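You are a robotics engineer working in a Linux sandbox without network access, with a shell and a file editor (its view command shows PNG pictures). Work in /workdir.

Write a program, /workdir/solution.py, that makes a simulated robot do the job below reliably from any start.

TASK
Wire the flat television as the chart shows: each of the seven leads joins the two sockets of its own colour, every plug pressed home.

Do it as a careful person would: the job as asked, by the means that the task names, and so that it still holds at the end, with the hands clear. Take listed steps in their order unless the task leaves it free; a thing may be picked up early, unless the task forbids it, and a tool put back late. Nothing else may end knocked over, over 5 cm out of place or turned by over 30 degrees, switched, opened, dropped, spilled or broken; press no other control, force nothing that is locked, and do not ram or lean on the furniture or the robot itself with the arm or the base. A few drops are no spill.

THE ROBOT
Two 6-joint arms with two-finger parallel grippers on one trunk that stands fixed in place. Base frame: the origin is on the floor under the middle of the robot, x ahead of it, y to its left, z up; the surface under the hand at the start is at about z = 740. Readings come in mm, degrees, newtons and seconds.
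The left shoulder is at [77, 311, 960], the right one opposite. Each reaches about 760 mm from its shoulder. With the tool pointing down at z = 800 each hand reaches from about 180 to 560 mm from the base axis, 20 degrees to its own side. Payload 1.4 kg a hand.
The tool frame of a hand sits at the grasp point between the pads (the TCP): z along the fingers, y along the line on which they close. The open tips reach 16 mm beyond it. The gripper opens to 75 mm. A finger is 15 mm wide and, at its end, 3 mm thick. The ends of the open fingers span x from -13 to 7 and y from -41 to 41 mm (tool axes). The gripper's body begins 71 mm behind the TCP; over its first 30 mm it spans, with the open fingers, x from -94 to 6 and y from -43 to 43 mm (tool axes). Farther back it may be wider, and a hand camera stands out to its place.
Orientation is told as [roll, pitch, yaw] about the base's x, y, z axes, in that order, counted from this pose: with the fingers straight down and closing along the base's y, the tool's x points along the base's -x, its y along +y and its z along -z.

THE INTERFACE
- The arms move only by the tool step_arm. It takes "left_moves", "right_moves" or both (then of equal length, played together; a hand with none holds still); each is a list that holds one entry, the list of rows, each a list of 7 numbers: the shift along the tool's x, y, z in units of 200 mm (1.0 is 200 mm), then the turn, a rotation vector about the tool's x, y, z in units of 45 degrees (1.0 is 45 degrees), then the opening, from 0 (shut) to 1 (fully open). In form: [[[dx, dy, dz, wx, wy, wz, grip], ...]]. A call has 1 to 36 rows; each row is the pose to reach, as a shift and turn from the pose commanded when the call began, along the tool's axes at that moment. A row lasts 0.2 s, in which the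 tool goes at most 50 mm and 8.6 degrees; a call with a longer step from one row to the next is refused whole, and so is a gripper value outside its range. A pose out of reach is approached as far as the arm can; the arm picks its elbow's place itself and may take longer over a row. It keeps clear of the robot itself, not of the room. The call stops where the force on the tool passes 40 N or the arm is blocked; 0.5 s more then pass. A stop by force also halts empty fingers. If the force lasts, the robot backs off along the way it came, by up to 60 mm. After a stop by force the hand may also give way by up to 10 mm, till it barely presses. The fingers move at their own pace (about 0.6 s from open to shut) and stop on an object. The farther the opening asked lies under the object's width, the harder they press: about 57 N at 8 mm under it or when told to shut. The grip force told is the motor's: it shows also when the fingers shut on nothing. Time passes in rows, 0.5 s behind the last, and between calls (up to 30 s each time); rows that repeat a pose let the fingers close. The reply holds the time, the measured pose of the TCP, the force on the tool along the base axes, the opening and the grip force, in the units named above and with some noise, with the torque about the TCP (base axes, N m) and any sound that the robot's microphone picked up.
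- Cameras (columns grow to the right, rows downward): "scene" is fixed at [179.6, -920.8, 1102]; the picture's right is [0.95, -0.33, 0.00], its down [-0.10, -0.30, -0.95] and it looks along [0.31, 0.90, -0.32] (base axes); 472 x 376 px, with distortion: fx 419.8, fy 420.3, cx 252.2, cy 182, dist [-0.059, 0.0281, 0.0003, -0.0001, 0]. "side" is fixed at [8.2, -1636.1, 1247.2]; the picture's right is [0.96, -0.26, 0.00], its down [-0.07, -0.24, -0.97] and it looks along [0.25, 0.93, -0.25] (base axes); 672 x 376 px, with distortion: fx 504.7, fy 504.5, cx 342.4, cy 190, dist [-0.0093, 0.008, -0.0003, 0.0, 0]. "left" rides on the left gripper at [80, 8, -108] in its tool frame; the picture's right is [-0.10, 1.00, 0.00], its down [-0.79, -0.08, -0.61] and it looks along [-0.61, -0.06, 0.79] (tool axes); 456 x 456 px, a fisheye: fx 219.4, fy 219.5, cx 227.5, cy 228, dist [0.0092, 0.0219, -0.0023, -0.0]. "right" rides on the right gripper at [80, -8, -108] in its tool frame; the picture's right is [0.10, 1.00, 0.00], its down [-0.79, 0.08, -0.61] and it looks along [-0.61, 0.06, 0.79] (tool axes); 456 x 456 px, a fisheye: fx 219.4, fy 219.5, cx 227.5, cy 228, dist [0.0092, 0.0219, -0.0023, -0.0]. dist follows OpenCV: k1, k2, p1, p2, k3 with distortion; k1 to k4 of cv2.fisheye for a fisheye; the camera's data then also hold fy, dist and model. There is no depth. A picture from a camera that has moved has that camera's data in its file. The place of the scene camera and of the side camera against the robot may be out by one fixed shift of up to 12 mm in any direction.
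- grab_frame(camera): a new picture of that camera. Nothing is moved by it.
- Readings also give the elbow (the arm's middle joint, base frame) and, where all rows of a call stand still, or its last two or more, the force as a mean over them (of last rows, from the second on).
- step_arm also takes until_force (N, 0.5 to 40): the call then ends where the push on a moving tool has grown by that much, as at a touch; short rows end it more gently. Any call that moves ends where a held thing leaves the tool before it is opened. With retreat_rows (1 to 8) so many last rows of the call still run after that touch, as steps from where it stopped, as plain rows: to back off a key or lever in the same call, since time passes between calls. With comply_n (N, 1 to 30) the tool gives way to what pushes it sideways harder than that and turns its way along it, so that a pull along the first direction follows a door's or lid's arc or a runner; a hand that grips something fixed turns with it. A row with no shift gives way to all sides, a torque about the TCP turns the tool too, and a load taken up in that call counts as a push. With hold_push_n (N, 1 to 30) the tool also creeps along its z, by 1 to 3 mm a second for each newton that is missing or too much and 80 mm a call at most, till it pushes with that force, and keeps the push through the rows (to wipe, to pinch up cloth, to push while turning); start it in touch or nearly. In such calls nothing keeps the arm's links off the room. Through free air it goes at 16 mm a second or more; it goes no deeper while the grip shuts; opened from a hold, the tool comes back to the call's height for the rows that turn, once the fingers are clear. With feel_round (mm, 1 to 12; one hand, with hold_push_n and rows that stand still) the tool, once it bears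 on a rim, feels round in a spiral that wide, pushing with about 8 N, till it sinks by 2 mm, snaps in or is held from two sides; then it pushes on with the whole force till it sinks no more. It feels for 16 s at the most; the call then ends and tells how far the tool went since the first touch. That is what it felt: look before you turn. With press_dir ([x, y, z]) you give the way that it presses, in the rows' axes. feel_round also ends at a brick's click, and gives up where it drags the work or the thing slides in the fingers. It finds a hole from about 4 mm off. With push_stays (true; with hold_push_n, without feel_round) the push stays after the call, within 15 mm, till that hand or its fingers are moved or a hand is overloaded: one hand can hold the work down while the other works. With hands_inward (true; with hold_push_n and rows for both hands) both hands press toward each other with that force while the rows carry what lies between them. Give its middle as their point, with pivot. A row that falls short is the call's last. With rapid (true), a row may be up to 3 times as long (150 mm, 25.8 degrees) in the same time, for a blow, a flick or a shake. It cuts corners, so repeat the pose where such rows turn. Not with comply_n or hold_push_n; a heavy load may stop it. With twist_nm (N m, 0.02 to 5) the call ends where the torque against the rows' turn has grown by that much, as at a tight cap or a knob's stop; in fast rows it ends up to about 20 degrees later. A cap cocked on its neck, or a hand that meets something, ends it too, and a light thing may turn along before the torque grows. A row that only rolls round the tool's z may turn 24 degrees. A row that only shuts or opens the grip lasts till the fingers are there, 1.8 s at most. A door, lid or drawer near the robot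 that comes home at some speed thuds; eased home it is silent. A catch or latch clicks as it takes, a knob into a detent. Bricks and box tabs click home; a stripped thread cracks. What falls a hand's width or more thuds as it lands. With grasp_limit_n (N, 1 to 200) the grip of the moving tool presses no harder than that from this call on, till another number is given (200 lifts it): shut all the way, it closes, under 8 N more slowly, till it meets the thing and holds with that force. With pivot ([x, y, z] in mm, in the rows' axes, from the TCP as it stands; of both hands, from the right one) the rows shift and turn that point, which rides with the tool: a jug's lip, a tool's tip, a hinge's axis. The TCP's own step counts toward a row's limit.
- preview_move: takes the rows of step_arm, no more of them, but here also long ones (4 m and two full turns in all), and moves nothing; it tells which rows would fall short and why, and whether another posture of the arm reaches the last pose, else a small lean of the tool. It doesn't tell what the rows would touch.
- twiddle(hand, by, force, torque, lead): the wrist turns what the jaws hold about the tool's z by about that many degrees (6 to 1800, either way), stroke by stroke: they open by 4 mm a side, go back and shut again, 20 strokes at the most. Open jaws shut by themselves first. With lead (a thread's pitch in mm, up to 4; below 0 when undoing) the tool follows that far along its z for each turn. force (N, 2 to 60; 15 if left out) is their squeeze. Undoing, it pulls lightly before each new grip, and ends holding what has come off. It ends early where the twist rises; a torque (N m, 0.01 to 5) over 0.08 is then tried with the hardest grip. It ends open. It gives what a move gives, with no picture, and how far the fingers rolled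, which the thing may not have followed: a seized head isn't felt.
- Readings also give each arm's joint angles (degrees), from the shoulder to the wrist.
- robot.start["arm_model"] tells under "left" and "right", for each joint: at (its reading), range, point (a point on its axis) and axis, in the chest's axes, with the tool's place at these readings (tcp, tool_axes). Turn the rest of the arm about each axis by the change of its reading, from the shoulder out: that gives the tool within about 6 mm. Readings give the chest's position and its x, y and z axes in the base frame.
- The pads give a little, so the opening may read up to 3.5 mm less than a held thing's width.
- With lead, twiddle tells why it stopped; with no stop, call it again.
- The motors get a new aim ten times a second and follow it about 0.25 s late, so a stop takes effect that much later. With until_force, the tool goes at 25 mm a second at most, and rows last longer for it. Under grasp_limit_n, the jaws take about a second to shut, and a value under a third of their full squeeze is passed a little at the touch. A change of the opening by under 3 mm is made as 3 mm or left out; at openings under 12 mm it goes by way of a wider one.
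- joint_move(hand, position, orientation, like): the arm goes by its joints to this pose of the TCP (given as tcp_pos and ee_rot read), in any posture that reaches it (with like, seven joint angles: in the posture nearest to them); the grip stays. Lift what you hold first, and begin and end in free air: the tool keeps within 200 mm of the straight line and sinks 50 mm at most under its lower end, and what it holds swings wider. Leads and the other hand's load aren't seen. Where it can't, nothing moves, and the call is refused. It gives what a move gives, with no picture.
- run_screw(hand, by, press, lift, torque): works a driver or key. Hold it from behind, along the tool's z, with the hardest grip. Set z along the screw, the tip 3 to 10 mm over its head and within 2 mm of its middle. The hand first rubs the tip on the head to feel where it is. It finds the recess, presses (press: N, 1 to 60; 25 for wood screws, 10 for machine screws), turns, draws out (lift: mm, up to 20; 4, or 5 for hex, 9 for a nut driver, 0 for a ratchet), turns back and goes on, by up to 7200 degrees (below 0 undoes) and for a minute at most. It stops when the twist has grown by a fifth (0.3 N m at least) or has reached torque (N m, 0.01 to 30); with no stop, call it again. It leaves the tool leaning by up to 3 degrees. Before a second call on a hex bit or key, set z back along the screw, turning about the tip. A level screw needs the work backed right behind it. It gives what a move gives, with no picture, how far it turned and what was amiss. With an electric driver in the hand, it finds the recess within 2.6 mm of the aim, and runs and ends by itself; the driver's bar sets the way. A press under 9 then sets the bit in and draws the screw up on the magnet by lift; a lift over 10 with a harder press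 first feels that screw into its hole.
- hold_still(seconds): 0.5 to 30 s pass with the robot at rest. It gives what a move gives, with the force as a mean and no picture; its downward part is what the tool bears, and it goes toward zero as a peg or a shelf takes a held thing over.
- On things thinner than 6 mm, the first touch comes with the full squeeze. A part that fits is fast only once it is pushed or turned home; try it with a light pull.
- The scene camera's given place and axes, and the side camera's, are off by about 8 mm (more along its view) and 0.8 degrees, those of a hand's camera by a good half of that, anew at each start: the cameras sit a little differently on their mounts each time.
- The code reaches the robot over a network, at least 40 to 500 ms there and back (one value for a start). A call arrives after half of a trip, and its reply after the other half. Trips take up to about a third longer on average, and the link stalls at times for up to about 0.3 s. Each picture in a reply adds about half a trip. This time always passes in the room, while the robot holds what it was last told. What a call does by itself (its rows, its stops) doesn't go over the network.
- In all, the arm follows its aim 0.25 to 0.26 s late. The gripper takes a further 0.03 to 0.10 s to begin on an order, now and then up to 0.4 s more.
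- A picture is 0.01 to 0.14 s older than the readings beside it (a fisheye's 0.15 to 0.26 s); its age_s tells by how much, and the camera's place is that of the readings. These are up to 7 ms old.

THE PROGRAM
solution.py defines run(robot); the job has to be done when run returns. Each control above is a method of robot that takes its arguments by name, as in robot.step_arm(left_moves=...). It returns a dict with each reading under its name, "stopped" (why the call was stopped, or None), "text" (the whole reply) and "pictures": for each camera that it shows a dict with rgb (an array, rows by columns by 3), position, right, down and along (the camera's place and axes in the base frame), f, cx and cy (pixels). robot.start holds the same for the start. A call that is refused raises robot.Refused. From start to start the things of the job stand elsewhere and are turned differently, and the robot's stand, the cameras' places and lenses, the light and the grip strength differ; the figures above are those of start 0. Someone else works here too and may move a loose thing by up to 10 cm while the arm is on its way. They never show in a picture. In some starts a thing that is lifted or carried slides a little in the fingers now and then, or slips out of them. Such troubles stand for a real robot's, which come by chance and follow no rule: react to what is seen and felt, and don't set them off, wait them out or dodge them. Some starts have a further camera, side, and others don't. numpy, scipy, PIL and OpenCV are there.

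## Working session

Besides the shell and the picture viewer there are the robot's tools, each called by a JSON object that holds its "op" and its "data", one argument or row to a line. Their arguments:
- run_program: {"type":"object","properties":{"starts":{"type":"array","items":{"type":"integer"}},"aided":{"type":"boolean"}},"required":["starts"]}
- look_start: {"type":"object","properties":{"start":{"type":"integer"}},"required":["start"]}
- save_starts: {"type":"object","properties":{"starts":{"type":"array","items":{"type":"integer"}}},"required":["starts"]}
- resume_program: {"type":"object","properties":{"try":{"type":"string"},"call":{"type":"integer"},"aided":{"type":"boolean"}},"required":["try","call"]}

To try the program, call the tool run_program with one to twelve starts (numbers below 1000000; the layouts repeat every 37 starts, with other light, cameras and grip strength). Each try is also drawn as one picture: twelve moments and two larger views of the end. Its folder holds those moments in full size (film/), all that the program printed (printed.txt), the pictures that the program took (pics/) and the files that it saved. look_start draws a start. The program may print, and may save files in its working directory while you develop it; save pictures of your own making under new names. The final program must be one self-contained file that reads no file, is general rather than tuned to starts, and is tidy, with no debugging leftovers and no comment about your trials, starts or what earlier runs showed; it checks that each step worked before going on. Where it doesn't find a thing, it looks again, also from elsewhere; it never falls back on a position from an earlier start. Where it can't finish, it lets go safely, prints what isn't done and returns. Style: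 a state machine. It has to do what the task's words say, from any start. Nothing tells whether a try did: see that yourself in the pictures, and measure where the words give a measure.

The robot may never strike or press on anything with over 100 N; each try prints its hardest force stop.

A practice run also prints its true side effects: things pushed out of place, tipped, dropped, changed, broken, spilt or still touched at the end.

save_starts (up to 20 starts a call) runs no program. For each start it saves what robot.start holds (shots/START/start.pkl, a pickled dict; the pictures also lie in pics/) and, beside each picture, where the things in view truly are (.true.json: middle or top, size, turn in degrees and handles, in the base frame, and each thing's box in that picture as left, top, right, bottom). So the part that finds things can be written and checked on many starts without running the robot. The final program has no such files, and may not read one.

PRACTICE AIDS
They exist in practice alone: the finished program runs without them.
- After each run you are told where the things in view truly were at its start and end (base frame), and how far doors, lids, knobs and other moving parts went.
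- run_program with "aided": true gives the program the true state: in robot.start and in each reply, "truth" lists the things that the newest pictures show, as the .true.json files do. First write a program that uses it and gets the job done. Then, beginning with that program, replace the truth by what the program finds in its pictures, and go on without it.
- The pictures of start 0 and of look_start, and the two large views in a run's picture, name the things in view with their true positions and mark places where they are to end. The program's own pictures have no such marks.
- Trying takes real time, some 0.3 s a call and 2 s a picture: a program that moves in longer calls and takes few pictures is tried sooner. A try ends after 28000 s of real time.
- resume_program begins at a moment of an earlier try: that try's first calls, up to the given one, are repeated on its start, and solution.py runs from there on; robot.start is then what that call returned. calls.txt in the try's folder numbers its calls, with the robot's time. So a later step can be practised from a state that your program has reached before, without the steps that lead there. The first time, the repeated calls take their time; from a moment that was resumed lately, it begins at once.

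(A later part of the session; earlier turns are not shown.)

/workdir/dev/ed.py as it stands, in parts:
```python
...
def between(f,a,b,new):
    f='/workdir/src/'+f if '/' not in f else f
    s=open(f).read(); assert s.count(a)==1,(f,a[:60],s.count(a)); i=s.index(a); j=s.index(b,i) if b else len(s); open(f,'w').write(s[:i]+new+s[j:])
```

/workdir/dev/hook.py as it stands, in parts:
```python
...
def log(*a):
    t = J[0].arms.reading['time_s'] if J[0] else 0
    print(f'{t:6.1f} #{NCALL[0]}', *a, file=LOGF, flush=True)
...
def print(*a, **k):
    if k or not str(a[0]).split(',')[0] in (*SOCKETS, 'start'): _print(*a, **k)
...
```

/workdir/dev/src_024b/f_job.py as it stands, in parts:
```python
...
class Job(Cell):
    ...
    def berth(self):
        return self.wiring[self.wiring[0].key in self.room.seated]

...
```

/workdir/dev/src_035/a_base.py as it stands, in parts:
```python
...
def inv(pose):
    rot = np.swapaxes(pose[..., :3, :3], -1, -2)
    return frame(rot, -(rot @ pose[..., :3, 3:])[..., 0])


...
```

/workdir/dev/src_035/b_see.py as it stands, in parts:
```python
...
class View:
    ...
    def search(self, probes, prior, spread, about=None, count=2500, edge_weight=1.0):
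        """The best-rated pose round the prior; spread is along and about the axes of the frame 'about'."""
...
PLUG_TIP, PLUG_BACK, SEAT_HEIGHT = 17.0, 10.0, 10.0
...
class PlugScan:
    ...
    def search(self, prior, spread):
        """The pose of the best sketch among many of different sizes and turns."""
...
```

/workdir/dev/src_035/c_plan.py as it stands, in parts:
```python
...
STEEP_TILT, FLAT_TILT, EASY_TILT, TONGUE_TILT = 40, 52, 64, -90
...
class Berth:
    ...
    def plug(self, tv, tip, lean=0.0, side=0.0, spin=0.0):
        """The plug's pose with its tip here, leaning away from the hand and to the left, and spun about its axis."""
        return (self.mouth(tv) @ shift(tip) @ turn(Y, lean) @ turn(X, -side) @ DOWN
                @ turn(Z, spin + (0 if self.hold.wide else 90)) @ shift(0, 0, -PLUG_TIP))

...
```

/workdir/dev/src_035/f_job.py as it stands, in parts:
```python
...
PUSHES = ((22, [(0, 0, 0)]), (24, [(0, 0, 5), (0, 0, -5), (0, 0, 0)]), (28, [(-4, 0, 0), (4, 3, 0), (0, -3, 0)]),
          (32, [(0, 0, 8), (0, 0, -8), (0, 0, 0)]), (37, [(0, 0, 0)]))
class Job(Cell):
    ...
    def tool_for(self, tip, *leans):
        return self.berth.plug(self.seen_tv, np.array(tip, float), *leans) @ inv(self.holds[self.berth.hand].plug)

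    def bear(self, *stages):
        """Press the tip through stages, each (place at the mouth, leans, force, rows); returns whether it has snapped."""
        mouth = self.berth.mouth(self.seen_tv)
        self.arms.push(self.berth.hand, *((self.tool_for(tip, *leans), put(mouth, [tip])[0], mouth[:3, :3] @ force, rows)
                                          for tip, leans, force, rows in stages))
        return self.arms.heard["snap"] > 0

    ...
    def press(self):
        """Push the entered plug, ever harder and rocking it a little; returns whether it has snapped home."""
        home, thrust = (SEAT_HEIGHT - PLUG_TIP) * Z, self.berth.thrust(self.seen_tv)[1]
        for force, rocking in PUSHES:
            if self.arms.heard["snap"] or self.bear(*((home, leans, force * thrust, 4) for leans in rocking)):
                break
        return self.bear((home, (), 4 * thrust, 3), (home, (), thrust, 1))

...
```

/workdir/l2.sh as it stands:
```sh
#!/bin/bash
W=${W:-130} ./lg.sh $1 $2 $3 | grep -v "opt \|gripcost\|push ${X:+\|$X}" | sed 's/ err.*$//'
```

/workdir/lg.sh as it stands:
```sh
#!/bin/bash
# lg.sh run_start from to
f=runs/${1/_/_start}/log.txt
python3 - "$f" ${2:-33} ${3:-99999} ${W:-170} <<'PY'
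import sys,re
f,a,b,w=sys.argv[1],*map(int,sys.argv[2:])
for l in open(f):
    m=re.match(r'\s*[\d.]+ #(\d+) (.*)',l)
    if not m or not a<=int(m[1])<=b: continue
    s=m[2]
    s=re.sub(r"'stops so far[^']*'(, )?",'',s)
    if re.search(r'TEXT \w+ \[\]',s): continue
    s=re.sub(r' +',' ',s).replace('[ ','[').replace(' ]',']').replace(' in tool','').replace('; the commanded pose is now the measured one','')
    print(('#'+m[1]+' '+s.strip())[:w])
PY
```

```bash
cd /workdir; X="tip \|push\|ENTER\|PRESS\|FEEL" ./l2.sh 035_46 409 522 | cut -c1-130 | head -60; RAW=1 R=228 S=400 N=3 python dev/lv.py 035_46:824,827,860
```

```text
#409 plug l 0.82 [4.5 0.3 9.3] 61 -1 d [1.1 0.3 -0.1 0.4 0.1 -0.7]
#409 SEAT orange left ('left', ('orange', 0), 0, False) {'left': (61, 4, 'w')}
#412 plug l 0.81 [4.8 0.1 9.5] 61 0 d [-0. 0.1 0.4 0.1 0. 0.2]
#414 plug l 0.81 [4.7 0.2 9.5] 61 0 d [-0. 0.2 -0.1 0.2 -0. -0.3]
#416 plug l 0.74 [4.8 0.3 9.5] 61 0 d [-0. 0.3 0.1 0.9 0. -0.4]
#419 TEXT step_arm ['stopped in row 6 (left hand): the arm was blocked (hand on something outside)']
#422 TEXT step_arm ['stopped in row 18 (left hand): the arm was blocked (hand on something outside)']
#425 TEXT step_arm ['stopped in row 9 (left hand): the force on the tool passed its limit at 43 N (the readings are from after the
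#428 TEXT step_arm ['stopped in row 12 (left hand): the arm was blocked (hand on something outside)']
#431 TEXT step_arm ['stopped in row 13 (left hand): the arm was blocked (hand on something outside)']
#437 plug l 0.89 [4.8 0. 9.5] 61 0 d [-0. 0. -0. 0.6 0. 0.2]
#439 plug l 0.83 [4.7 0.1 9.5] 61 0 d [-0. 0.1 -0.1 0.9 0. 0.1]
#442 plug l 0.79 [4.6 0.3 9.5] 61 0 d [-0. 0.3 -0.1 1.4 0. -0.4]
#444 plug l 0.67 [4.6 0.3 9.5] 61 -1 d [-0. 0.3 -0. 1.2 0. -0.8]
#446 plug l 0.77 [4.8 0.1 9.6] 61 0 d [-0. 0.1 0.2 0.7 0. -0.2]
#449 TEXT step_arm ['stopped in row 6 (left hand): the arm was blocked (hand on something outside)']
#452 TEXT step_arm ['stopped in row 18 (left hand): the arm was blocked (hand on something outside)']
#455 TEXT step_arm ['stopped in row 9 (left hand): the force on the tool passed its limit at 44 N (the readings are from after the
#458 TEXT step_arm ['stopped in row 15 (left hand): the arm was blocked (hand on something outside)']
#461 TEXT step_arm ['stopped in row 14 (left hand): the arm was blocked (hand on something outside)']
#467 plug l 0.53 [4. 0.1 9.2] 61 0 d [-0. 0.1 -0.9 2.8 -0. 0.1]
#469 plug l 0.57 [4.1 -0. 9.3] 61 0 d [-0. -0. 0.2 2.7 0. -0.]
#471 plug l 0.60 [4.1 0. 9.4] 61 0 d [-0. 0. 0. 2.6 0. -0.4]
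#473 plug l 0.51 [4.1 0.2 9.4] 61 -2 d [-0. 0.2 -0. 2.5 0. -1.8]
#475 plug l 0.58 [3.9 0.3 9.3] 61 -2 d [-0. 0.3 -0.2 2. 0. -1.9]
#479 plug l 0.70 [4.3 0.1 9.6] 61 0 d [-0. 0.1 0.5 2.2 -0. -0.3]
#481 plug l 0.70 [4.4 0.3 9.7] 61 0 d [-0. 0.3 0.1 2.4 -0. -0.3]
#486 plug l 0.74 [4.2 0.2 9.6] 61 -1 d [-0. 0.2 -0.1 1. -0. -0.6]
#488 plug l 0.58 [4.4 0.2 9.7] 61 -1 d [-0. 0.2 0.2 1.2 -0. -1.3]
#491 plug l 0.69 [4.2 0.2 9.6] 61 -1 d [-0. 0.2 -0.2 0.9 -0. -1.2]
#493 plug l 0.71 [4.1 0.1 9.6] 61 0 d [-0. 0.1 -0.1 1.7 0. 0.1]
#495 plug l 0.68 [4.3 0.3 9.7] 61 -1 d [-0. 0.3 0.2 1.7 -0. -1.1]
#497 TEXT step_arm ['stopped in row 22 (left hand): the force on the tool passed its limit at 40 N (the readings are from after th
#502 plug l 0.74 [4.2 0. 9.7] 61 0 d [-0. 0. -0.2 0.6 0. 0.1]
#506 TEXT step_arm ['stopped in row 14 (left hand): the arm was blocked (hand on something outside)']
#509 TEXT step_arm ['stopped in row 9 (left hand): the force on the tool passed its limit at 44 N (the readings are from after the
#512 TEXT step_arm ['stopped in row 18 (left hand): the arm was blocked (hand on something outside)']
#515 TEXT step_arm ['stopped in row 10 (left hand): the arm was blocked (hand on something outside)']
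#519 SETBACK the plug does not go in
#519 RECOVER orange left {'left': (61, 4, 'w')}
#520 rise lag [8.9 8.2]
#520 TAKE_OVER orange right -90 ('left', ('orange', 0), -90, False) {'left': (61, 4, 'w')}
#520 pass 1.31 [571. 104. 923.] [-77. 87. 66.] [76. 81. 113.]
#522 plug l 0.81 [4.3 -0.2 9.2] 61 1 d [0.5 -0.2 -0.2 -0.9 0.2 0.7]
```

View /workdir/v/a.png

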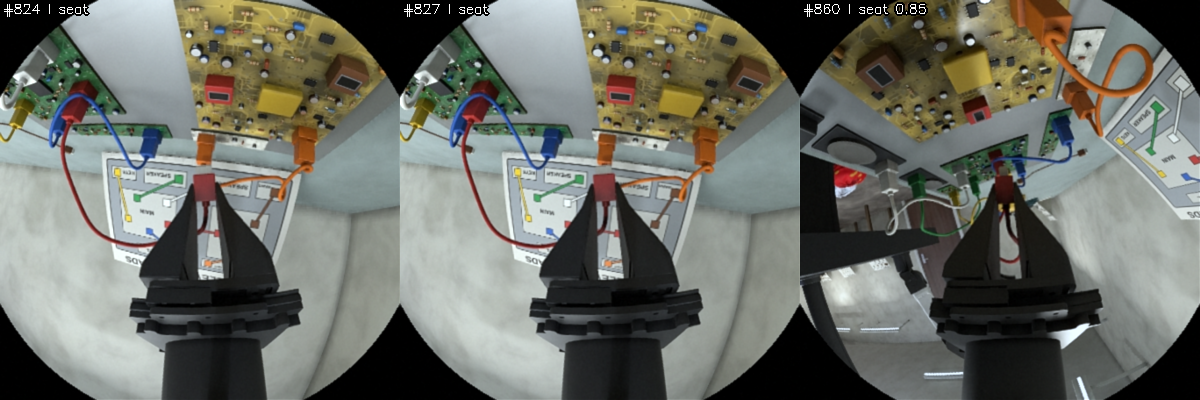

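```bash
cd /workdir; sed -n '/#409 SEAT/,/#438/p' runs/035_start46/log.txt | grep -v "plug [lr]\|opt \|hands " | cut -c8-150; RAW=1 R=228 S=400 N=3 python dev/lv.py 035_46:412,416,437; grep -c blocked runs/03[245]_start*/log.txt | grep -v ":0"
```

```text
#409 SEAT orange left  ('left', ('orange', 0), 0, False) {'left': (61, 4, 'w')}
#412   tip [ 6.2  3.8 47.8] h 49.4 rot [-12.1  12.9  -0.3] true [23.5 -4.8 52.5] -3.0 11
#414   tip [-4.3 -6.9  9.9] h 8.5 rot [-12.3  16.3   2.3] true [ 11.3 -17.7  13.4] -1.0 11
#416   tip [-6.6 -2.7  7.3] h 5.2 rot [-12.6  16.1   2. ] true [  9.2 -13.7  10.6] -1.0 11
#418   push [  1.9   4.1 -13. ] F [ 2.1 -3.  18.7]
#418  ENTER [-5.5 -4.   0.5] (16.0, 12.0) [-2.1  0.4 -9.4] True
#419    TEXT step_arm ['stopped in row 6 (left hand): the arm was blocked (hand on something outside); the commanded pose is now the measured o
#421   push [ -0.  -0. -22.] F [-1.2  0.4  0.9]
#422    TEXT step_arm ['stopped in row 18 (left hand): the arm was blocked (hand on something outside); the commanded pose is now the measured 
#424   push [ -0.  -0. -24.] F [-0.1  0.3  1.1]
#425    TEXT step_arm ['stopped in row 9 (left hand): the force on the tool passed its limit at 43 N (the readings are from after the stop); th
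#427   push [ -0.  -0. -28.] F [-1.1  1.1  2.1]
#428    TEXT step_arm ['stopped in row 12 (left hand): the arm was blocked (hand on something outside); the commanded pose is now the measured 
#430   push [ -0.  -0. -32.] F [-0.9 -0.1  3.9]
#431    TEXT step_arm ['stopped in row 13 (left hand): the arm was blocked (hand on something outside); the commanded pose is now the measured 
#433   push [ -0.  -0. -37.] F [-2.9  0.3  3.9]
#434   push [-0. -0. -1.] F [-12.4   1.9  12.3]
#434  PRESS False
#437   tip [-0.2 -4.7 10. ] h 9.9 rot [-11.3  15.9  -0.6] true [ 14.9 -15.8  13.2] -1.0 11
#439   tip [-4.6 -3.7  9.4] h 8.0 rot [-12.4  16.    1.8] true [ 10.7 -15.   12.6] 1.0 11
#441   push [ 1.   1.1 -6. ] F [-1.9 -1.5  4.4]
#442   tip [-6.3 -4.9  0.5] h -1.5 rot [-12.1  15.6   2.3] true [ 10.1 -17.2   5.2] 1.0 11
#444   tip [-11.6  -3.9   2.9] h -1.6 rot [-11.8  19.3   2.6] true [  3.6 -14.9   3.5] 0.0 11
#446   tip [-4.7 -3.4 10.1] h 8.8 rot [-11.   13.4   1. ] true [ 10.5 -14.3  14.1] 0.0 10
#447  FEEL {'left': np.float64(2.8561571247550237), 'right': 0.0}
#448   push [  1.8   4.2 -13. ] F [ 3.4 -2.9 21.8]
#448  ENTER [-5.5 -4.   0.5] (16.0, 12.0) [ -2.9   0.3 -10.7] True
#449    TEXT step_arm ['stopped in row 6 (left hand): the arm was blocked (hand on something outside); the commanded pose is now the measured o
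#451   push [ -0.  -0. -22.] F [-0.5  0.1  0.7]
#452    TEXT step_arm ['stopped in row 18 (left hand): the arm was blocked (hand on something outside); the commanded pose is now the measured 
#454   push [ -0.  -0. -24.] F [ 0.6 -0.5  0.7]
#455    TEXT step_arm ['stopped in row 9 (left hand): the force on the tool passed its limit at 44 N (the readings are from after the stop); th
#457   push [ -0.  -0. -28.] F [-0.3  0.8  1.7]
#458    TEXT step_arm ['stopped in row 15 (left hand): the arm was blocked (hand on something outside); the commanded pose is now the measured 
#460   push [ -0.  -0. -32.] F [0.  0.5 1. ]
#461    TEXT step_arm ['stopped in row 14 (left hand): the arm was blocked (hand on something outside); the commanded pose is now the measured 
#463   push [ -0.  -0. -37.] F [-3.3 -0.1  4. ]
#464   push [-0. -0. -1.] F [-1.5  0.2 15.3]
#464  PRESS False
#467   tip [-16.    2.1  -1. ] h -7.4 rot [ 7.  19.7  1.2] true [-0.5 -7.2  0.4] 0.0 12
#469   tip [-15.2   2.2  -0.5] h -7.1 rot [ 9.8 21.4  0.2] true [-0.3 -9.4  1.9] 0.0 14
#471   tip [-15.1   2.5  -0.4] h -7.1 rot [11.  21.8 -0.7] true [-0.8 -8.9  1.5] 0.0 15
#473   tip [-7.3  0.9 -1.5] h -4.9 rot [12.3 22.2 -1.6] true [  7.1 -11.   -0.1] 0.0 16
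#475   tip [-6.3  1.1 -1. ] h -3.9 rot [13.7 21.4 -4.1] true [  7.6 -11.4  -0.6] 0.0 18
#479   tip [-4.8  5.4 13.6] h 12.4 rot [11.4 11.5 -3. ] true [11.  -6.7 16. ] -3.0 13
#481   tip [-8.6  3.9  8. ] h 5.8 rot [11.9 11.8 -1.2] true [ 7.1 -7.5 10.9] -2.0 14
#483   push [  1.9  -3.8 -13.1] F [-4.1  0.8 20.4]
#483  ENTER [-9.   4.   0.5] (12.0, -12.0) [-9.2 -5.3 -8.6] False
#486   tip [-8.6  3.5 14.6] h 10.8 rot [14.  21.7 -1.1] true [ 6.7 -8.5 17.6] -2.0 16
#488   tip [-5.1  4.2  8.9] h 6.5 rot [11.8 22.6 -1.9] true [10.9 -7.6 12. ] -3.0 15
#490   push [ 0.8 -1.  -6. ] F [-2.8  1.3  6.7]
#491   tip [-3.9  2.1  5.1] h 3.4 rot [12.1 20.9 -1.9] true [13.1 -6.3  9.9] -4.0 15
#493   tip [-1.3  1.6  0.7] h -0.1 rot [10.2 26.6 -5.8] true [13.2 -8.9  1.1] -5.0 17
#495   tip [-6.8  4.2  8.5] h 5.3 rot [12.1 22.9 -1.1] true [ 9.  -7.1 11.6] -1.0 16
#496  FEEL {'left': np.float64(-2.743842875244977), 'right': 0.0}
#497    TEXT step_arm ['stopped in row 22 (left hand): the force on the tool passed its limit at 40 N (the readings are from after the stop); t
#499   push [  1.9  -3.8 -13.1] F [ 0.2  1.  -0.5]
#499  ENTER [-6.   4.   0.5] (23.0, -12.0) [ -5.1 -38.4 -11.2] False
#502   tip [ 0.4 -3.4  8.3] h 8.5 rot [-11.   14.5   0.3] true [ 15.4 -14.7  11.5] 3.0 10
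#504   push [  1.6   4.2 -13. ] F [ 5.5 -2.4 19.6]
#504  ENTER [ 1.  -4.   0.5] (14.0, 12.0) [ -2.    0.1 -10.7] True
#505   push [  2.2   0.  -22. ] F [11.6 -1.3 26.1]
#506    TEXT step_arm ['stopped in row 14 (left hand): the arm was blocked (hand on something outside); the commanded pose is now the measured 
#508   push [  2.4   0.  -24. ] F [ 0.8 -0.2  0.5]
#509    TEXT step_arm ['stopped in row 9 (left hand): the force on the tool passed its limit at 44 N (the readings are from after the stop); th
#511   push [  2.8   0.  -28. ] F [0.8 1.1 3.8]
#512    TEXT step_arm ['stopped in row 18 (left hand): the arm was blocked (hand on something outside); the commanded pose is now the measured 
#514   push [  3.2   0.  -32. ] F [ 0.   0.1 -0.2]
#515    TEXT step_arm ['stopped in row 10 (left hand): the arm was blocked (hand on something outside); the commanded pose is now the measured 
#517   push [  3.7   0.  -37. ] F [-1.6  0.2  3.6]
#518   push [ 0.1  0.  -1. ] F [-5.8  2.  11.6]
#518  PRESS False
#519 SETBACK the plug does not go in
#519 RECOVER orange left   {'left': (61, 4, 'w')}
#520   rise lag [8.9 8.2]
#520 TAKE_OVER orange right -90 ('left', ('orange', 0), -90, False) {'left': (61, 4, 'w')}
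#520   pass 1.31 [571. 104. 923.] [-77.  87.  66.] [ 76.  81. 113.]
#530   grip right 0 gap 10.8 z [588.7  89.1 922.2]
#531   grip left 26.0 gap 26.2 z [569.6 105.4 928.6]
#533 TAKE_OVER orange left 52 ('left', ('orange', 0), -90, False) {'right': (-93, 9, 'w')}
#533   pass 0.04 [576. 213. 888.] [26. 77. 69.] [-78.  60. 161.]
#548   grip left 0 gap 12.0 z [568.6 237.  858.1]
#549   grip right 26.0 gap 25.9 z [577.2 211.2 871.9]
#551 SEAT orange left  ('left', ('orange', 0), -90, False) {'left': (57, 2, 'n')}
#554   tip [ 8.  22.  55.4] h 57.8 rot [10.8 10.8 -1.2] true [18.  36.9 60. ] -6.0 14
#556    tv 0.33 [405.   71.6 773.1   0.7   3.  -11.2]
#556   tip [-1.6  4.5 10.3] h 9.7 rot [13.2 13.8 -2.6] true [10.4 19.6 13.7] -7.0 16
#558   tip [-4.5  4.6  9. ] h 7.3 rot [12.3 14.1 -1.8] true [ 8.2 19.7 12.9] -6.0 16
#560   tip [-14.1   5.3  21.1] h 15.6 rot [13.3 15.3 -0.8] true [-1.7 19.9 24.8] -6.0 16
#564   tip [-6.   4.9 12.6] h 10.3 rot [12.5 14.3 -1.1] true [ 5.8 19.5 16.2] -6.0 14
#566   tip [-5.7  3.1 10.3] h 8.1 rot [11.8 14.1 -2. ] true [ 6.5 17.3 14. ] -7.0 14
#568   push [-1.2 -0.9 -6. ] F [ 1.9 -0.5  3.5]
#569   tip [-2.7  2.7 -3.5] h -4.5 rot [11.1 14.2 -2.5] true [ 9.1 19.9  1. ] -6.0 14
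#571    tv 0.32 [435.1  66.8 774.4   2.7   1.7 -11.1]
#571   tip [-9.1  7.2  6. ] h 2.5 rot [11.5 14.4 -2.7] true [ 3.9 21.5  7.8] -6.0 14
#573   tip [-8.4  7.6 10.8] h 7.6 rot [12.3 14.  -2.2] true [ 4.7 21.8 14.5] -5.0 14
#575   tip [-7.3  2.7  9.9] h 7.2 rot [11.6 14.  -1.9] true [ 4.9 17.5 12.9] -4.0 14
#577   tip [-3.3  2.9  6.8] h 5.5 rot [11.9 13.9 -1.9] true [ 9.3 17.1 10.4] -4.0 14
#578  FEEL {'left': np.float64(2.8561571247550237), 'right': 0.0}
#579   push [ -1.1  -5.4 -13. ] F [-5.6 -0.9 11. ]
#579  ENTER [-5.   3.   0.5] (14.0, -12.0) [ 19.3 -23.4 -11.3] False
#582   tip [2.6 4.7 8.4] h 9.6 rot [12.1 17.5 -2.2] true [14.9 18.8 11.1] -4.0 18
#584   tip [-1.5  3.   4.9] h 4.3 rot [11.6 16.9 -2.2] true [11.2 17.3  7.6] -4.0 17
#586   push [ -1.   -5.5 -13. ] F [-4.9 -1.9 11. ]
#586  ENTER [-1.5  2.6  0.5] (17.0, -12.0) [ 21.9 -27.2 -10.9] False
#589   tip [-4.1  6.   5.1] h 3.4 rot [12.6 16.9 -2. ] true [ 8.7 19.9  8.1] -3.0 18
#591   tip [-7.8 -3.3  3.4] h 0.1 rot [11.1 16.6 -2. ] true [ 4.2 11.   6.7] -3.0 16
#593   tip [-8.5  1.7  5.7] h 2.0 rot [11.6 17.8 -2.7] true [ 4.7 16.1  9.2] -3.0 18
#595   push [ -0.9  -5.4 -13. ] F [-4.1  1.5 12.1]
#595  ENTER [-8.5  2.2  0.5] (17.0, -12.0) [-0.3 -1.  -4.4] True
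#596    TEXT step_arm ['heard: snap']
#596   push [  0.   0. -22.] F [ 0.1  0.5 19.7]
#597   push [ 0.  0. -1.] F [-3.9 -2.2  0.7]
#597  PRESS True
#597 RELEASE orange left  ('left', ('orange', 0), -90, False) {'left': (57, 3, 'n')}
#598   grip left 26 gap 25.9 z [504.5 237.9 795.4]
#600   rise lag [14.3 15. ]
#600 FETCH white left  ('left', ('white', 1), -90, False) {}
#602    lead white 0.93 [ 389. -230.  744.] [ 625.7 -233.3  744. ]
#602   pick right 1.35 [ 392. -230.  759.] 87 False
#602   pick right 7.84 [ 620. -234.  760.] -50 False
#605    lead white 0.9 [ 394.2 -229.9  744. ] [ 485.  -226.9  744. ]
#605   pick right 1.35 [ 395. -230.  756.] 87 False
#612   grip right 0 gap 12.0 z [ 392.3 -227.5  758.5]
#615 TAKE_HANGING white left 64 ('left', ('white', 1), -90, False) {'right': (82, 6, 'n')}
#615   offer 0.37 [ 362. -123. 1125.] [ 31.  35. -74.]
#618   gripcost 0.00
#622   gripcost 0.00
#622   gripcost 0.00
#624   gripcost 0.00
#629   grip left 0 gap 12.0 z [358.5 -58.4 921.6]
#630 TAKE_OVER white right -90 ('left', ('white', 1), -90, False) {'right': (82, 6, 'n'), 'left': (64, 4, 'n')}
#630   offer 0.71 [ 351.   35. 1134.] [-40.  35. 111.]
#630   lower right [317. -91. 975.] [108.  50.  21.]
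#632   grip right 44.0 gap 43.9 z [318.2 -91.8 981.1]
#633   pass 0.03 [ 311.   47. 1078.] [ -5.  33. 156.] [106.  79.  86.]
#637 SETBACK the plug is out of reach
#637 RECOVER white right   {'left': (64, 4, 'n')}
#638 TAKE_OVER white right -90 ('left', ('white', 1), -90, False) {'left': (64, 4, 'n')}
#638   pass 0.02 [ 317.   34. 1103.] [-19.  33. 140.] [106.  70.  90.]
#652   grip right 0 gap 10.8 z [ 338.7   28.7 1081.4]
#653   grip left 26.0 gap 25.9 z [ 317.3   33.1 1095.5]
#655 TAKE_HANGING white left 52 ('left', ('white', 1), -90, False) {'right': (-90, 11, 'w')}
#655   offer 0.65 [ 379.   14. 1105.] [ 66.  51. 119.]
#658   gripcost 0.02
#662   gripcost 0.00
#662   gripcost 0.00
#664   gripcost 0.00
#669   grip left 0 gap 12.0 z [310.8  65.1 926.2]
#670 SEAT white left  ('left', ('white', 1), -90, False) {'right': (-90, 11, 'w'), 'left': (52, 1, 'n')}
#673   tip [ 1.  24.8 51. ] h 51.5 rot [-9.2 13.8  0.4]
#675   tip [-3.9  2.4 12.1] h 10.3 rot [-10.9  13.6   2. ]
#677   tip [-4.8  0.2 11.6] h 9.4 rot [-11.5  13.6   1.9]
#679   tip [-4.4 -1.5  9.6] h 7.6 rot [-11.4  13.8   1.1]
#681   push [  1.2  -5.4 -13. ] F [ 1.3  4.7 14.4]
#681  ENTER [-5.  -2.6  0.5] (14.0, 12.0) [-0.2 -0.8 -4.5] True
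#682    TEXT step_arm ['heard: snap']
#682   push [ -0.   0. -22.] F [ 0.8  0.  19.2]
#683   push [-0.  0. -1.] F [-1.1  2.6  4.3]
#683  PRESS True
#683 RELEASE white left  ('left', ('white', 1), -90, False) {'right': (-90, 11, 'w'), 'left': (52, 2, 'n')}
#684   grip left 26 gap 25.9 z [413.8  30.3 801.1]
#686   rise lag [12.7 11.2]
#686 TAKE_OVER white left 52 ('left', ('white', 0), -90, False) {'right': (-90, 11, 'w')}
#686   pass 0.03 [370.  -7. 936.] [103.  62.  67.] [ -2.  64. 149.]
#700   grip left 0 gap 12.2 z [345.9 -10.7 937.2]
#701   grip right 26.0 gap 25.7 z [373.5  -9.4 938.8]
#703 SEAT white left  ('left', ('white', 0), -90, False) {'left': (52, 4, 'n')}
#706   tip [-3.1 27.3 42.2] h 40.8 rot [13.1 13.7 -5.5]
#708   tip [-5.7  2.9  7. ] h 4.5 rot [13.7 14.  -1.3]
#710   push [ -0.8  -5.4 -13. ] F [-1.8  5.  13.4]
#710  ENTER [-5.   2.6  0.5] (14.0, -12.0) [-0.5 -1.1 -5.1] True
#711    TEXT step_arm ['heard: snap']
#711   push [  0.   0. -22.] F [-0.6 -0.3 22.2]
#712   push [ 0.  0. -1.] F [0.5 1.8 4.6]
#712  PRESS True
#712 RELEASE white left  ('left', ('white', 0), -90, False) {'left': (52, 5, 'n')}
#713   grip left 26 gap 26.2 z [352.3 120.7 797.7]
#715   rise lag [8.1 8. ]
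#715 FETCH red left  ('left', ('red', 0), -90, False) {}
#717    lead red 0.98 [ 370.5 -350.2  744. ] [ 620.6 -372.3  744. ]
#717   pick right 1.35 [ 373. -350.  759.] 87 False
#717   pick right 1.43 [ 617. -372.  760.] -60 False
#720    lead red 0.99 [ 368.8 -348.7  744. ] [ 459.6 -350.7  744. ]
#720   pick right 1.37 [ 372. -349.  759.] 87 False
#727   grip right 0 gap 12.0 z [ 371.3 -352.8  758.5]
#730 TAKE_HANGING red left 64 ('left', ('red', 0), -90, False) {'right': (88, 5, 'n')}
#730   offer 0.34 [ 422. -105. 1146.] [ 52.  41. -47.]
#733   gripcost 0.09
#737   gripcost 0.07
#737   gripcost 0.07
#739   gripcost 0.06
#744   grip left 0 gap 12.2 z [419.7 -37.  939.5]
#745 TAKE_OVER red right -90 ('left', ('red', 0), -90, False) {'right': (88, 5, 'n'), 'left': (63, 4, 'n')}
#745   offer 0.67 [ 323.  -40. 1136.] [ -56.   44. -110.]
#745   lower right [ 370. -151.  983.] [93. 53. -9.]
#747   grip right 44.0 gap 43.9 z [ 370.8 -149.2  978.1]
#748   pass 0.38 [ 301.   24. 1049.] [-26.  24. 137.] [105.  75.  99.]
#752 SETBACK the plug is out of reach
#752 RECOVER red right   {'left': (63, 3, 'n')}
#753 TAKE_OVER red right -90 ('left', ('red', 0), -90, False) {'left': (63, 3, 'n')}
#753   pass 0.02 [ 314.  -30. 1113.] [-25.  38. 144.] [96. 69. 85.]
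#767   grip right 0 gap 10.8 z [ 335.1  -34.  1102.2]
#768   grip left 26.0 gap 25.9 z [ 311.8  -26.8 1112.5]
#770 TAKE_HANGING red left 52 ('left', ('red', 0), -90, False) {'right': (-91, 11, 'w')}
#770   offer 0.60 [ 274.  -51. 1148.] [74. 81. -7.]
#773   gripcost 10.66
#773   offer 0.16 [ 367. -122. 1202.] [53. 81. -6.]
#776   gripcost 0.00
#780   gripcost 0.00
#780   gripcost 0.00
#782   gripcost 0.00
#787   grip left 0 gap 12.0 z [ 369.9 -142.4  958.1]
#788 SEAT red left  ('left', ('red', 0), -90, False) {'right': (-91, 11, 'w'), 'left': (53, 2, 'n')}
#791   tip [ 4.3 18.2 47.6] h 49.6 rot [11.9 13.9 -4.1] true [13.7 27.1 47.8] 175.0 19
#793   tip [-6.1  5.4 11.2] h 8.3 rot [12.9 14.1 -2.2] true [ 2.4 14.3 10.6] 177.0 19
#795   tip [-3.3  4.9  9.4] h 7.9 rot [12.3 13.7 -1.4] true [ 5.5 14.3  9.6] 178.0 19
#797   tip [-3.9  4.5  8.7] h 7.0 rot [12.5 13.7 -1.6] true [ 4.3 13.6  8.7] 178.0 19
#799   tip [-5.1  3.4  8.2] h 5.9 rot [12.1 13.9 -1.2] true [ 3.3 12.4  7.6] 179.0 19
#801   push [ -0.8  -5.5 -13. ] F [-3.1  5.6 14. ]
#801  ENTER [-5.   2.6  0.5] (14.0, -12.0) [ 0.2 -1.5 -3.7] True
#802    TEXT step_arm ['heard: snap']
#802   push [  0.   0. -22.] F [ 1.4  2.1 23.8]
#803   push [ 0.  0. -1.] F [-5.3  1.3  3.1]
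#803  PRESS True
#803 RELEASE red left  ('left', ('red', 0), -90, False) {'right': (-91, 11, 'w'), 'left': (53, 1, 'n')}
#804   grip left 26 gap 25.9 z [469.2  35.5 803.9]
#806   rise lag [18.  16.2]
#806 TAKE_OVER red left 52 ('left', ('red', 1), 0, False) {'right': (-91, 11, 'w')}
#806   pass 0.14 [584.  61. 947.] [77. 84. 97.] [-66.  91.  83.]
#818   grip left 0 gap 15.1 z [562.5  79.6 954.5]
#819   grip right 26.0 gap 25.7 z [583.4  59.2 954.9]
#821 SEAT red left  ('left', ('red', 1), 0, False) {'left': (57, 3, 'w')}
#824    tv 0.59 [442.3  72.7 776.9   0.5   0.7   2.5]
#824 SETBACK the sockets cannot be made out
#824 RECOVER red left   {'left': (57, 3, 'w')}
#824 SEAT red left  ('left', ('red', 1), 0, False) {'left': (57, 3, 'w')}
#827    tv 0.61 [442.5  72.8 777.    0.4   0.7   2.5]
#827 SETBACK the television has been moved
#827 RECOVER red left   {'left': (57, 3, 'w')}
#827 TAKE_OVER red right -90 ('left', ('red', 1), -90, False) {'left': (57, 3, 'w')}
#827   pass 0.07 [481.  66. 969.] [-58.  83.  47.] [ 98.  75. 130.]
#837   grip right 0 gap 10.8 z [503.9  51.8 939. ]
#838   grip left 26.0 gap 25.9 z [482.8  67.4 954.8]
#840 TAKE_OVER red left 52 ('left', ('red', 1), -90, False) {'right': (-101, 10, 'w')}
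#840   pass 0.06 [376.  21. 941.] [112.  59.  77.] [ -8.  62. 146.]
#854   grip left 0 gap 12.5 z [348.   17.7 930.4]
#855   grip right 26.0 gap 25.7 z [375.1  20.7 930.2]
#857 SEAT red left  ('left', ('red', 1), -90, False) {'left': (60, 4, 'n')}
#860   tip [-1.8  4.8 47. ] h 46.5 rot [13.7 14.1 -0.8] true [10.8 17.5 50. ] -2.0 15
#862   tip [-5.1  4.3 12. ] h 10.5 rot [13.7 13.8 -1. ] true [ 7.4 16.  14.9] -2.0 14
#864   tip [-4.7  4.   7. ] h 5.6 rot [12.  14.2 -2.4] true [ 7.4 15.8  9.6] -2.0 13
#866    TEXT step_arm ['stopped in row 11 (left hand): the force on the tool passed its limit at 40 N (the readings are from after the stop); t
#868   push [ -0.8  -5.4 -13. ] F [ 1.8  0.2 -0.1]
#868  ENTER [-5.   2.6  0.5] (14.0, -12.0) [  6.  -35.1 -10. ] False
#871   tip [-5.9 -0.4  8.7] h 7.0 rot [11.6 14.2 -1.8] true [ 6.  11.3 11.6] -1.0 13
#873   tip [-4.7  2.   6. ] h 4.6 rot [11.7 13.9 -1.3] true [ 7.5 14.4  8.5] -1.0 13
#875   push [-1. -1. -6.] F [1.3 0.1 7.2]
#876   tip [-5.1  5.1  2.1] h 0.6 rot [12.2 13.9 -1.4] true [ 4.  19.4  5.7] -1.0 13
#876  FEEL {'left': np.float64(1.3932032751337478), 'right': 0.0}
#877   push [ -0.9  -5.4 -13. ] F [-5.2 -2.7 10. ]
#877  ENTER [-5.   3.   0.5] (14.0, -12.0) [ 15.2 -37.9 -13.3] False
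#880   tip [2.5 0.7 7.2] h 8.0 rot [12.4 16.9 -2. ] true [14.  12.5  9.3] -2.0 15
#882   tip [-2.   3.   7.4] h 6.7 rot [11.5 16.9 -1.8] true [ 9.3 15.5  9.4] -2.0 15
#884   push [ -0.8  -5.4 -13. ] F [-5.8 -3.4  9.9]
#884  ENTER [-1.5  2.6  0.5] (17.0, -12.0) [ 18.9 -43.2 -14.4] False
#887   tip [-8.3  2.5  9.3] h 6.4 rot [12.  17.1 -1.9] true [ 2.9 14.7 11.4] -2.0 15
#889   push [ -0.8  -5.3 -13. ] F [-4.2  4.6 12.8]
#889  ENTER [-8.5  2.2  0.5] (17.0, -12.0) [-0.6 -1.1 -5.6] True
#890   push [ -0.   0. -22.] F [ 0.   0.7 21.5]
#891    TEXT step_arm ['heard: snap']
#891   push [ -0.  -0. -24.] F [-2.3 -1.  21.5]
#892   push [-0. -0. -1.] F [-0.5 -1.   1.4]
#892  PRESS True
#892 RELEASE red left  ('left', ('red', 1), -90, False) {'left': (60, 5, 'n')}
#893   grip left 26 gap 26.2 z [463.8 158.6 792.9]
#895   rise lag [13.4 13.3]
#895 FETCH brown left  ('left', ('brown', 0), -90, False) {}
#897    lead brown 0.92 [ 525.8 -329.7  744. ] [ 703.3 -207.1  744. ]
#897   pick right 1.37 [ 526. -329.  759.] 98 False
#900    lead brown 0.98 [ 525.5 -329.8  744. ] [ 599.7 -277.4  744. ]
#900   pick right 1.37 [ 523. -332.  762.] 98 False
#909   grip right 0 gap 12.0 z [ 525.3 -328.8  757.1]
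#912 TAKE_HANGING brown left 64 ('left', ('brown', 0), -90, False) {'right': (97, 5, 'n')}
#912   offer 0.37 [ 371.  -46. 1125.] [ 39.  33. -87.]
#915   gripcost 0.00
#917   gripcost 0.00
#917   gripcost 0.00
#919   gripcost 0.00
#924   grip left 0 gap 12.0 z [348.   11.9 944.1]
#925 TAKE_OVER brown right -90 ('left', ('brown', 0), -90, False) {'right': (97, 5, 'n'), 'left': (64, 2, 'n')}
#925   offer 0.56 [ 432.   48. 1136.] [ -69.   41. -145.]
#925   lower right [511.   3. 982.] [ 98.  79. -24.]
#927   grip right 44.0 gap 43.9 z [510.5   6.7 995.2]
#928   pass 0.17 [ 202.  -19. 1097.] [-109.   48.  -87.] [  65.   40. -121.]
#942   grip right 0 gap 10.8 z [ 182.3  -30.9 1092.6]
#943   grip left 26.0 gap 25.9 z [ 204.8  -18.1 1106.3]
#945 TAKE_HANGING brown left 52 ('left', ('brown', 0), -90, False) {'right': (-90, 11, 'w')}
#945   offer 0.49 [ 326.  -29. 1103.] [ 65.  65. 124.]
#949   gripcost 5.21
#949   offer 0.53 [ 351. -126. 1112.] [ 36.  53. 120.]
#952   gripcost 0.07
#954   gripcost 0.12
#954   gripcost 0.12
#956   gripcost 0.08
#963   grip left 0 gap 12.0 z [328.4 -41.  961.7]
#964 SEAT brown left  ('left', ('brown', 0), -90, False) {'right': (-90, 11, 'w'), 'left': (48, 4, 'n')}
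#967   tip [-0.9  4.  48.5] h 48.0 rot [13.6 13.8  0.9] true [11.3 19.3 49.7] 180.0 20
#969   tip [-5.5  6.4 12.3] h 9.3 rot [15.1 14.1 -2.7] true [ 6.5 20.9 12.8] 177.0 20
#971   tip [-5.3  2.6  6.9] h 4.1 rot [11.7 14.1 -1.7] true [ 7.5 16.9  7.6] 179.0 18
#973   push [ -0.9  -5.3 -13. ] F [-3.   3.9 12.8]
#973  ENTER [-5.   2.6  0.5] (14.0, -12.0) [-0.5 -1.1 -4.2] True
#974    TEXT step_arm ['heard: snap']
#974   push [ -0.  -0. -22.] F [-0.2 -0.3 21. ]
#975   push [-0. -0. -1.] F [-4.3 -0.7  3.2]
#975  PRESS True
#975 RELEASE brown left  ('left', ('brown', 0), -90, False) {'right': (-90, 11, 'w'), 'left': (48, 4, 'n')}
#976   grip left 26 gap 25.9 z [422.2 233.5 796.5]
#978   rise lag [12.  12.1]
#978 TAKE_OVER brown left 52 ('left', ('brown', 1), -90, False) {'right': (-90, 11, 'w')}
#978   pass 0.04 [386. 298. 912.] [43. 66. 59.] [-57.  69. 154.]
#992   grip left 0 gap 12.5 z [367.9 309.5 902.3]
#993   grip right 26.0 gap 25.7 z [388.1 291.4 922.3]
#995 SEAT brown left  ('left', ('brown', 1), -90, False) {'left': (52, 4, 'n')}
#999   tip [ 0.9 -0.  44.6] h 45.0 rot [11.7 12.6 -1.3] true [ 8.8 17.1 46.2] 179.0 18
#1001   tip [-4.7  2.2  9.1] h 7.0 rot [13.8 13.8 -1.2] true [ 4.8 18.5 10.1] 179.0 19
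#1003   push [ -0.9  -5.3 -13. ] F [-4.1  2.8 12.6]
#1003  ENTER [-5.   2.6  0.5] (14.0, -12.0) [-0.4 -0.9 -4. ] True
#1004    TEXT step_arm ['heard: snap']
#1004   push [ -0.   0. -22.] F [-0.8  0.4 19.2]
#1005   push [-0.  0. -1.] F [-1.2 -1.5  2. ]
#1005  PRESS True
#1005 RELEASE brown left  ('left', ('brown', 1), -90, False) {'left': (52, 4, 'n')}
#1006   grip left 26 gap 25.9 z [344.7 255.8 797.3]
#1008   rise lag [3.9 4.3]
#1008 INSPECT None left  ('left', ('brown', 1), -90, False) {}
#1014 FINISH None left  ('left', ('brown', 1), -90, False) {}
#1015 WALL {'joint_move': 119, 'njoint_move': 42, 'step_arm': 3669, 'nstep_arm': 565, 'grab_frame': 444, 'ngrab_frame': 395, 'hold_still': 51, 
runs/032_start0/log.txt:10
runs/032_start1/log.txt:1
runs/032_start10/log.txt:7
runs/032_start13/log.txt:1
runs/032_start18/log.txt:1
runs/032_start2/log.txt:1
runs/032_start4/log.txt:6
runs/032_start5/log.txt:4
runs/032_start6/log.txt:2
runs/034_start0/log.txt:7
runs/034_start11/log.txt:5
runs/034_start14/log.txt:7
runs/034_start15/log.txt:15
runs/034_start16/log.txt:1
runs/034_start17/log.txt:5
runs/034_start18/log.txt:2
runs/034_start19/log.txt:2
runs/034_start3/log.txt:5
runs/034_start5/log.txt:2
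runs/034_start8/log.txt:7
runs/034_start9/log.txt:9
runs/035_start0/log.txt:2
runs/035_start16/log.txt:2
runs/035_start3/log.txt:3
runs/035_start38/log.txt:1
runs/035_start39/log.txt:2
runs/035_start41/log.txt:14
runs/035_start43/log.txt:2
runs/035_start44/log.txt:1
runs/035_start46/log.txt:14
runs/035_start47/log.txt:7
runs/035_start49/log.txt:1
runs/035_start50/log.txt:1
```

View /workdir/v/a.png

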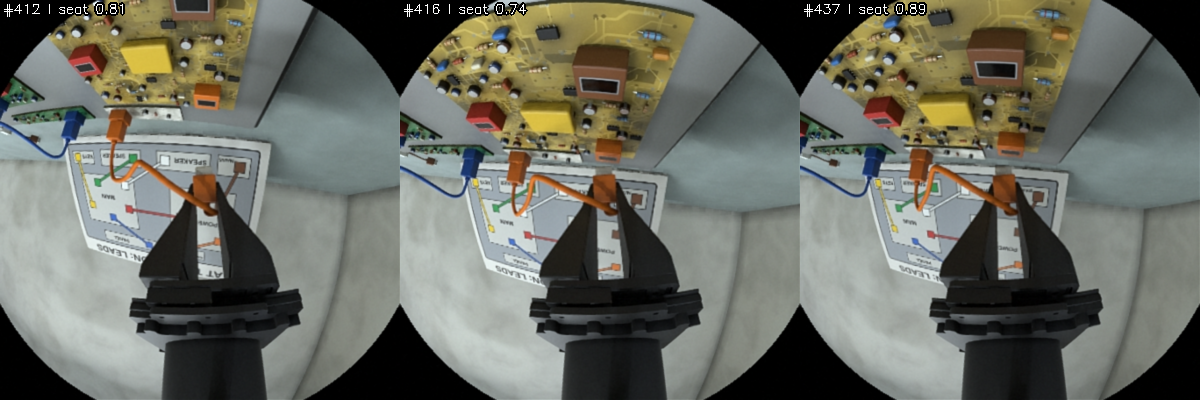

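```bash
cd /workdir/dev; cat > t_tilt.py <<'E'
import glob,re,ast,collections,numpy as np
rows=[]
for d in sorted(glob.glob('/workdir/runs/03[245]_start*')):
    cur=None
    for l in open(d+'/log.txt'):
        w=l.split()
        if len(w)<3: continue
        if w[2]=='SEAT':
            m=re.search(r"(\('.*\)) (\{.*\})",l); b=ast.literal_eval(m[1]); h=ast.literal_eval(m[2])
            cur=dict(run=d[-12:],n=w[1],b=b,tilt=h[b[0]][0],front=h[b[0]][1],two=len(h)==2,goes=0,blocked=0,press=0,ok=0); rows.append(cur)
        elif w[2] in('RELEASE','RECOVER'):
            if cur and w[2]=='RELEASE': cur['ok']=1
            cur=None
        elif cur:
            cur['goes']+=w[2]=='ENTER'; cur['blocked']+='blocked' in l; cur['press']+=w[2]=='PRESS' and w[3]=='False'
for wide in (False,True):
  for lo,hi in ((30,45),(45,51),(51,54),(54,56),(56,58),(58,60),(60,70)):
    R=[r for r in rows if (r['b'][2]==0)==wide and lo<=r['tilt']<hi and r['goes']]
    if R: print('wide' if wide else 'narrow',lo,hi,len(R),'first go %.2f'%np.mean([r['goes']==1 and r['ok'] for r in R]),'goes %.2f'%np.mean([r['goes'] for r in R]),'blocked %.2f'%np.mean([r['blocked']>0 for r in R]),'failed press %.2f'%np.mean([r['press'] for r in R]),'ok %.2f'%np.mean([r['ok'] for r in R]))
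print([(r['run'],r['n'],r['b'][1:3],r['tilt'],r['blocked'],r['press']) for r in rows if r['blocked']>1 or r['press']])
E
python t_tilt.py; cd ..; grep -h blocked runs/035_start*/log.txt | sed 's/.*blocked//; s/;.*//' | sort | uniq -c
```

```text
narrow 30 45 11 first go 0.91 goes 1.09 blocked 0.00 failed press 0.00 ok 1.00
narrow 45 51 30 first go 0.80 goes 1.27 blocked 0.13 failed press 0.00 ok 1.00
narrow 51 54 250 first go 0.90 goes 1.13 blocked 0.07 failed press 0.02 ok 1.00
narrow 54 56 31 first go 0.84 goes 1.19 blocked 0.13 failed press 0.03 ok 0.97
narrow 56 58 25 first go 0.80 goes 1.40 blocked 0.28 failed press 0.08 ok 1.00
narrow 58 60 26 first go 0.85 goes 1.27 blocked 0.19 failed press 0.00 ok 0.96
narrow 60 70 56 first go 0.79 goes 1.46 blocked 0.14 failed press 0.02 ok 0.93
wide 45 51 1 first go 1.00 goes 1.00 blocked 0.00 failed press 0.00 ok 1.00
wide 51 54 16 first go 0.81 goes 1.19 blocked 0.88 failed press 0.12 ok 1.00
wide 54 56 8 first go 0.88 goes 1.12 blocked 0.62 failed press 0.00 ok 1.00
wide 56 58 8 first go 0.75 goes 1.75 blocked 0.62 failed press 0.00 ok 0.88
wide 58 60 6 first go 0.67 goes 1.33 blocked 0.50 failed press 0.00 ok 1.00
wide 60 70 11 first go 0.64 goes 2.00 blocked 0.91 failed press 0.27 ok 0.91
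[('s/032_start0', '#215', (('orange', 1), 0), 53, 2, 0), ('s/032_start0', '#393', (('orange', 0), -90), 52, 2, 1), ('s/032_start0', '#890', (('blue', 1), 90), 52, 2, 0), ('/032_start10', '#173', (('orange', 1), 0), 60, 2, 0), ('/032_start10', '#288', (('red', 1), 0), 53, 3, 0), ('s/032_start4', '#768', (('red', 1), 0), 53, 4, 1), ('s/032_start5', '#311', (('green', 1), -90), 53, 2, 2), ('s/032_start5', '#832', (('blue', 0), 90), 54, 2, 0), ('s/032_start6', '#524', (('green', 0), 90), 52, 0, 1), ('s/034_start0', '#608', (('orange', 1), 0), 51, 2, 0), ('s/034_start0', '#1016', (('blue', 1), 90), 56, 2, 0), ('/034_start11', '#223', (('orange', 0), 0), 51, 3, 0), ('/034_start14', '#174', (('brown', 1), 90), 51, 2, 0), ('/034_start14', '#439', (('blue', 0), 90), 54, 3, 1), ('/034_start15', '#126', (('blue', 1), 0), 62, 6, 0), ('/034_start15', '#247', (('orange', 1), 0), 52, 2, 0), ('/034_start15', '#403', (('red', 1), 0), 60, 3, 0), ('/034_start15', '#438', (('red', 0), 0), 55, 2, 0), ('/034_start17', '#122', (('blue', 1), 0), 60, 2, 0), ('/034_start17', '#660', (('red', 1), 0), 59, 2, 0), ('s/034_start3', '#716', (('yellow', 0), 90), 57, 3, 2), ('s/034_start5', '#318', (('blue', 0), 90), 61, 2, 1), ('s/034_start9', '#118', (('blue', 1), 0), 60, 3, 0), ('s/034_start9', '#145', (('blue', 0), 90), 62, 2, 0), ('s/034_start9', '#214', (('orange', 1), 0), 59, 2, 0), ('s/034_start9', '#321', (('red', 0), 0), 60, 2, 0), ('s/035_start3', '#310', (('red', 0), 90), 52, 2, 0), ('/035_start39', '#299', (('blue', 1), -90), 55, 2, 0), ('/035_start41', '#227', (('orange', 1), 0), 52, 10, 1), ('/035_start41', '#484', (('red', 1), 90), 60, 2, 0), ('/035_start43', '#707', (('brown', 0), 90), 46, 2, 0), ('/035_start46', '#409', (('orange', 0), 0), 61, 11, 3), ('/035_start47', '#398', (('orange',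 1), 0), 52, 2, 0), ('/035_start47', '#439', (('orange', 0), 0), 52, 3, 0)]
     38 
     12  (hand on something outside)
```

```bash
cd /workdir/dev && cat > e37.py <<'E'
from ed import *
between('f_job.py','    def tool_for(self','    def bear','''    def tool_for(self, tip, lean=0, *turns):
        """The tool's pose for a pose of the plug; one held too flat keeps a lean, or the camera would touch the board."""
        hold = self.holds[self.berth.hand]
        lean = max(lean, min(hold.tilt - FLAT_TILT - 4, 6))
        return self.berth.plug(self.seen_tv, np.array(tip, float), lean, *turns) @ inv(hold.plug)

''')
between('f_job.py','    def press(self','    def seat','''    def press(self):
        """Push the entered plug ever harder, rocking it a little, till it snaps, and then fully home; returns whether it did."""
        home, thrust = (SEAT_HEIGHT - PLUG_TIP) * Z, self.berth.thrust(self.seen_tv)[1]
        for force, rocking in PUSHES:
            if self.arms.heard["snap"] or self.bear(*((home, leans, force * thrust, 4) for leans in rocking)):
                break
        last = [(home, (), min(force + 5, 30) * thrust, 3)] * 2 if self.arms.heard["snap"] else []
        return self.bear(*last, (home, (), 4 * thrust, 3), (home, (), thrust, 1))

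''')
E
python e37.py; cd ..; sed -n 1,32p src/a_base.py; awk 'length>125{print FILENAME":"FNR": "length}' src/*.py | wc -l; awk 'length>120' src/*.py | wc -l;  awk 'length>130{print FILENAME":"FNR": "length}' src/*.py; cat src/z_run.py build.sh
```

```text
"""Wire the flat television: seven leads, each between the two sockets of its colour.

One hand (the helper) lifts a lead by its cable.  The other (the inserter) takes the
hanging plug and seats it, then takes the second plug from the helper and seats that.
Lengths are in mm, angles in degrees, forces in N; poses are 4x4 matrices.
"""
from collections import Counter
from contextlib import suppress
from functools import cache, cached_property, partial
from itertools import product

import cv2
import numpy as np
from scipy import ndimage
from scipy.optimize import least_squares
from scipy.spatial.transform import Rotation

HANDS = ("left", "right")
OTHER = {"left": "right", "right": "left"}
SIDE = {"left": 1, "right": -1}
X, Y, Z = np.eye(3)
TABLE_Z = 740.0


# ---------------------------------------------------------------- geometry

def norm(v):
    return np.linalg.norm(v, axis=-1)


def unit(v):
    return v / np.maximum(norm(v), 1e-9)[..., None]
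23
53
src/b_see.py:229: 134
src/b_see.py:594: 135
src/b_see.py:683: 133
src/c_plan.py:138: 133
src/c_plan.py:209: 134
src/f_job.py:362: 131
src/f_job.py:572: 137


def run(robot):
    Job(robot).run()
#!/bin/bash
cd /workdir; cat src/[a-w]_*.py > dev/lib.py
if [ -z "$1" ]; then cat dev/lib.py src/z_run.py > solution.py; else cat dev/lib.py dev/hook.py $1 > solution.py; fi
python -m py_compile solution.py; python -m pyflakes solution.py 2>/dev/null | head
```

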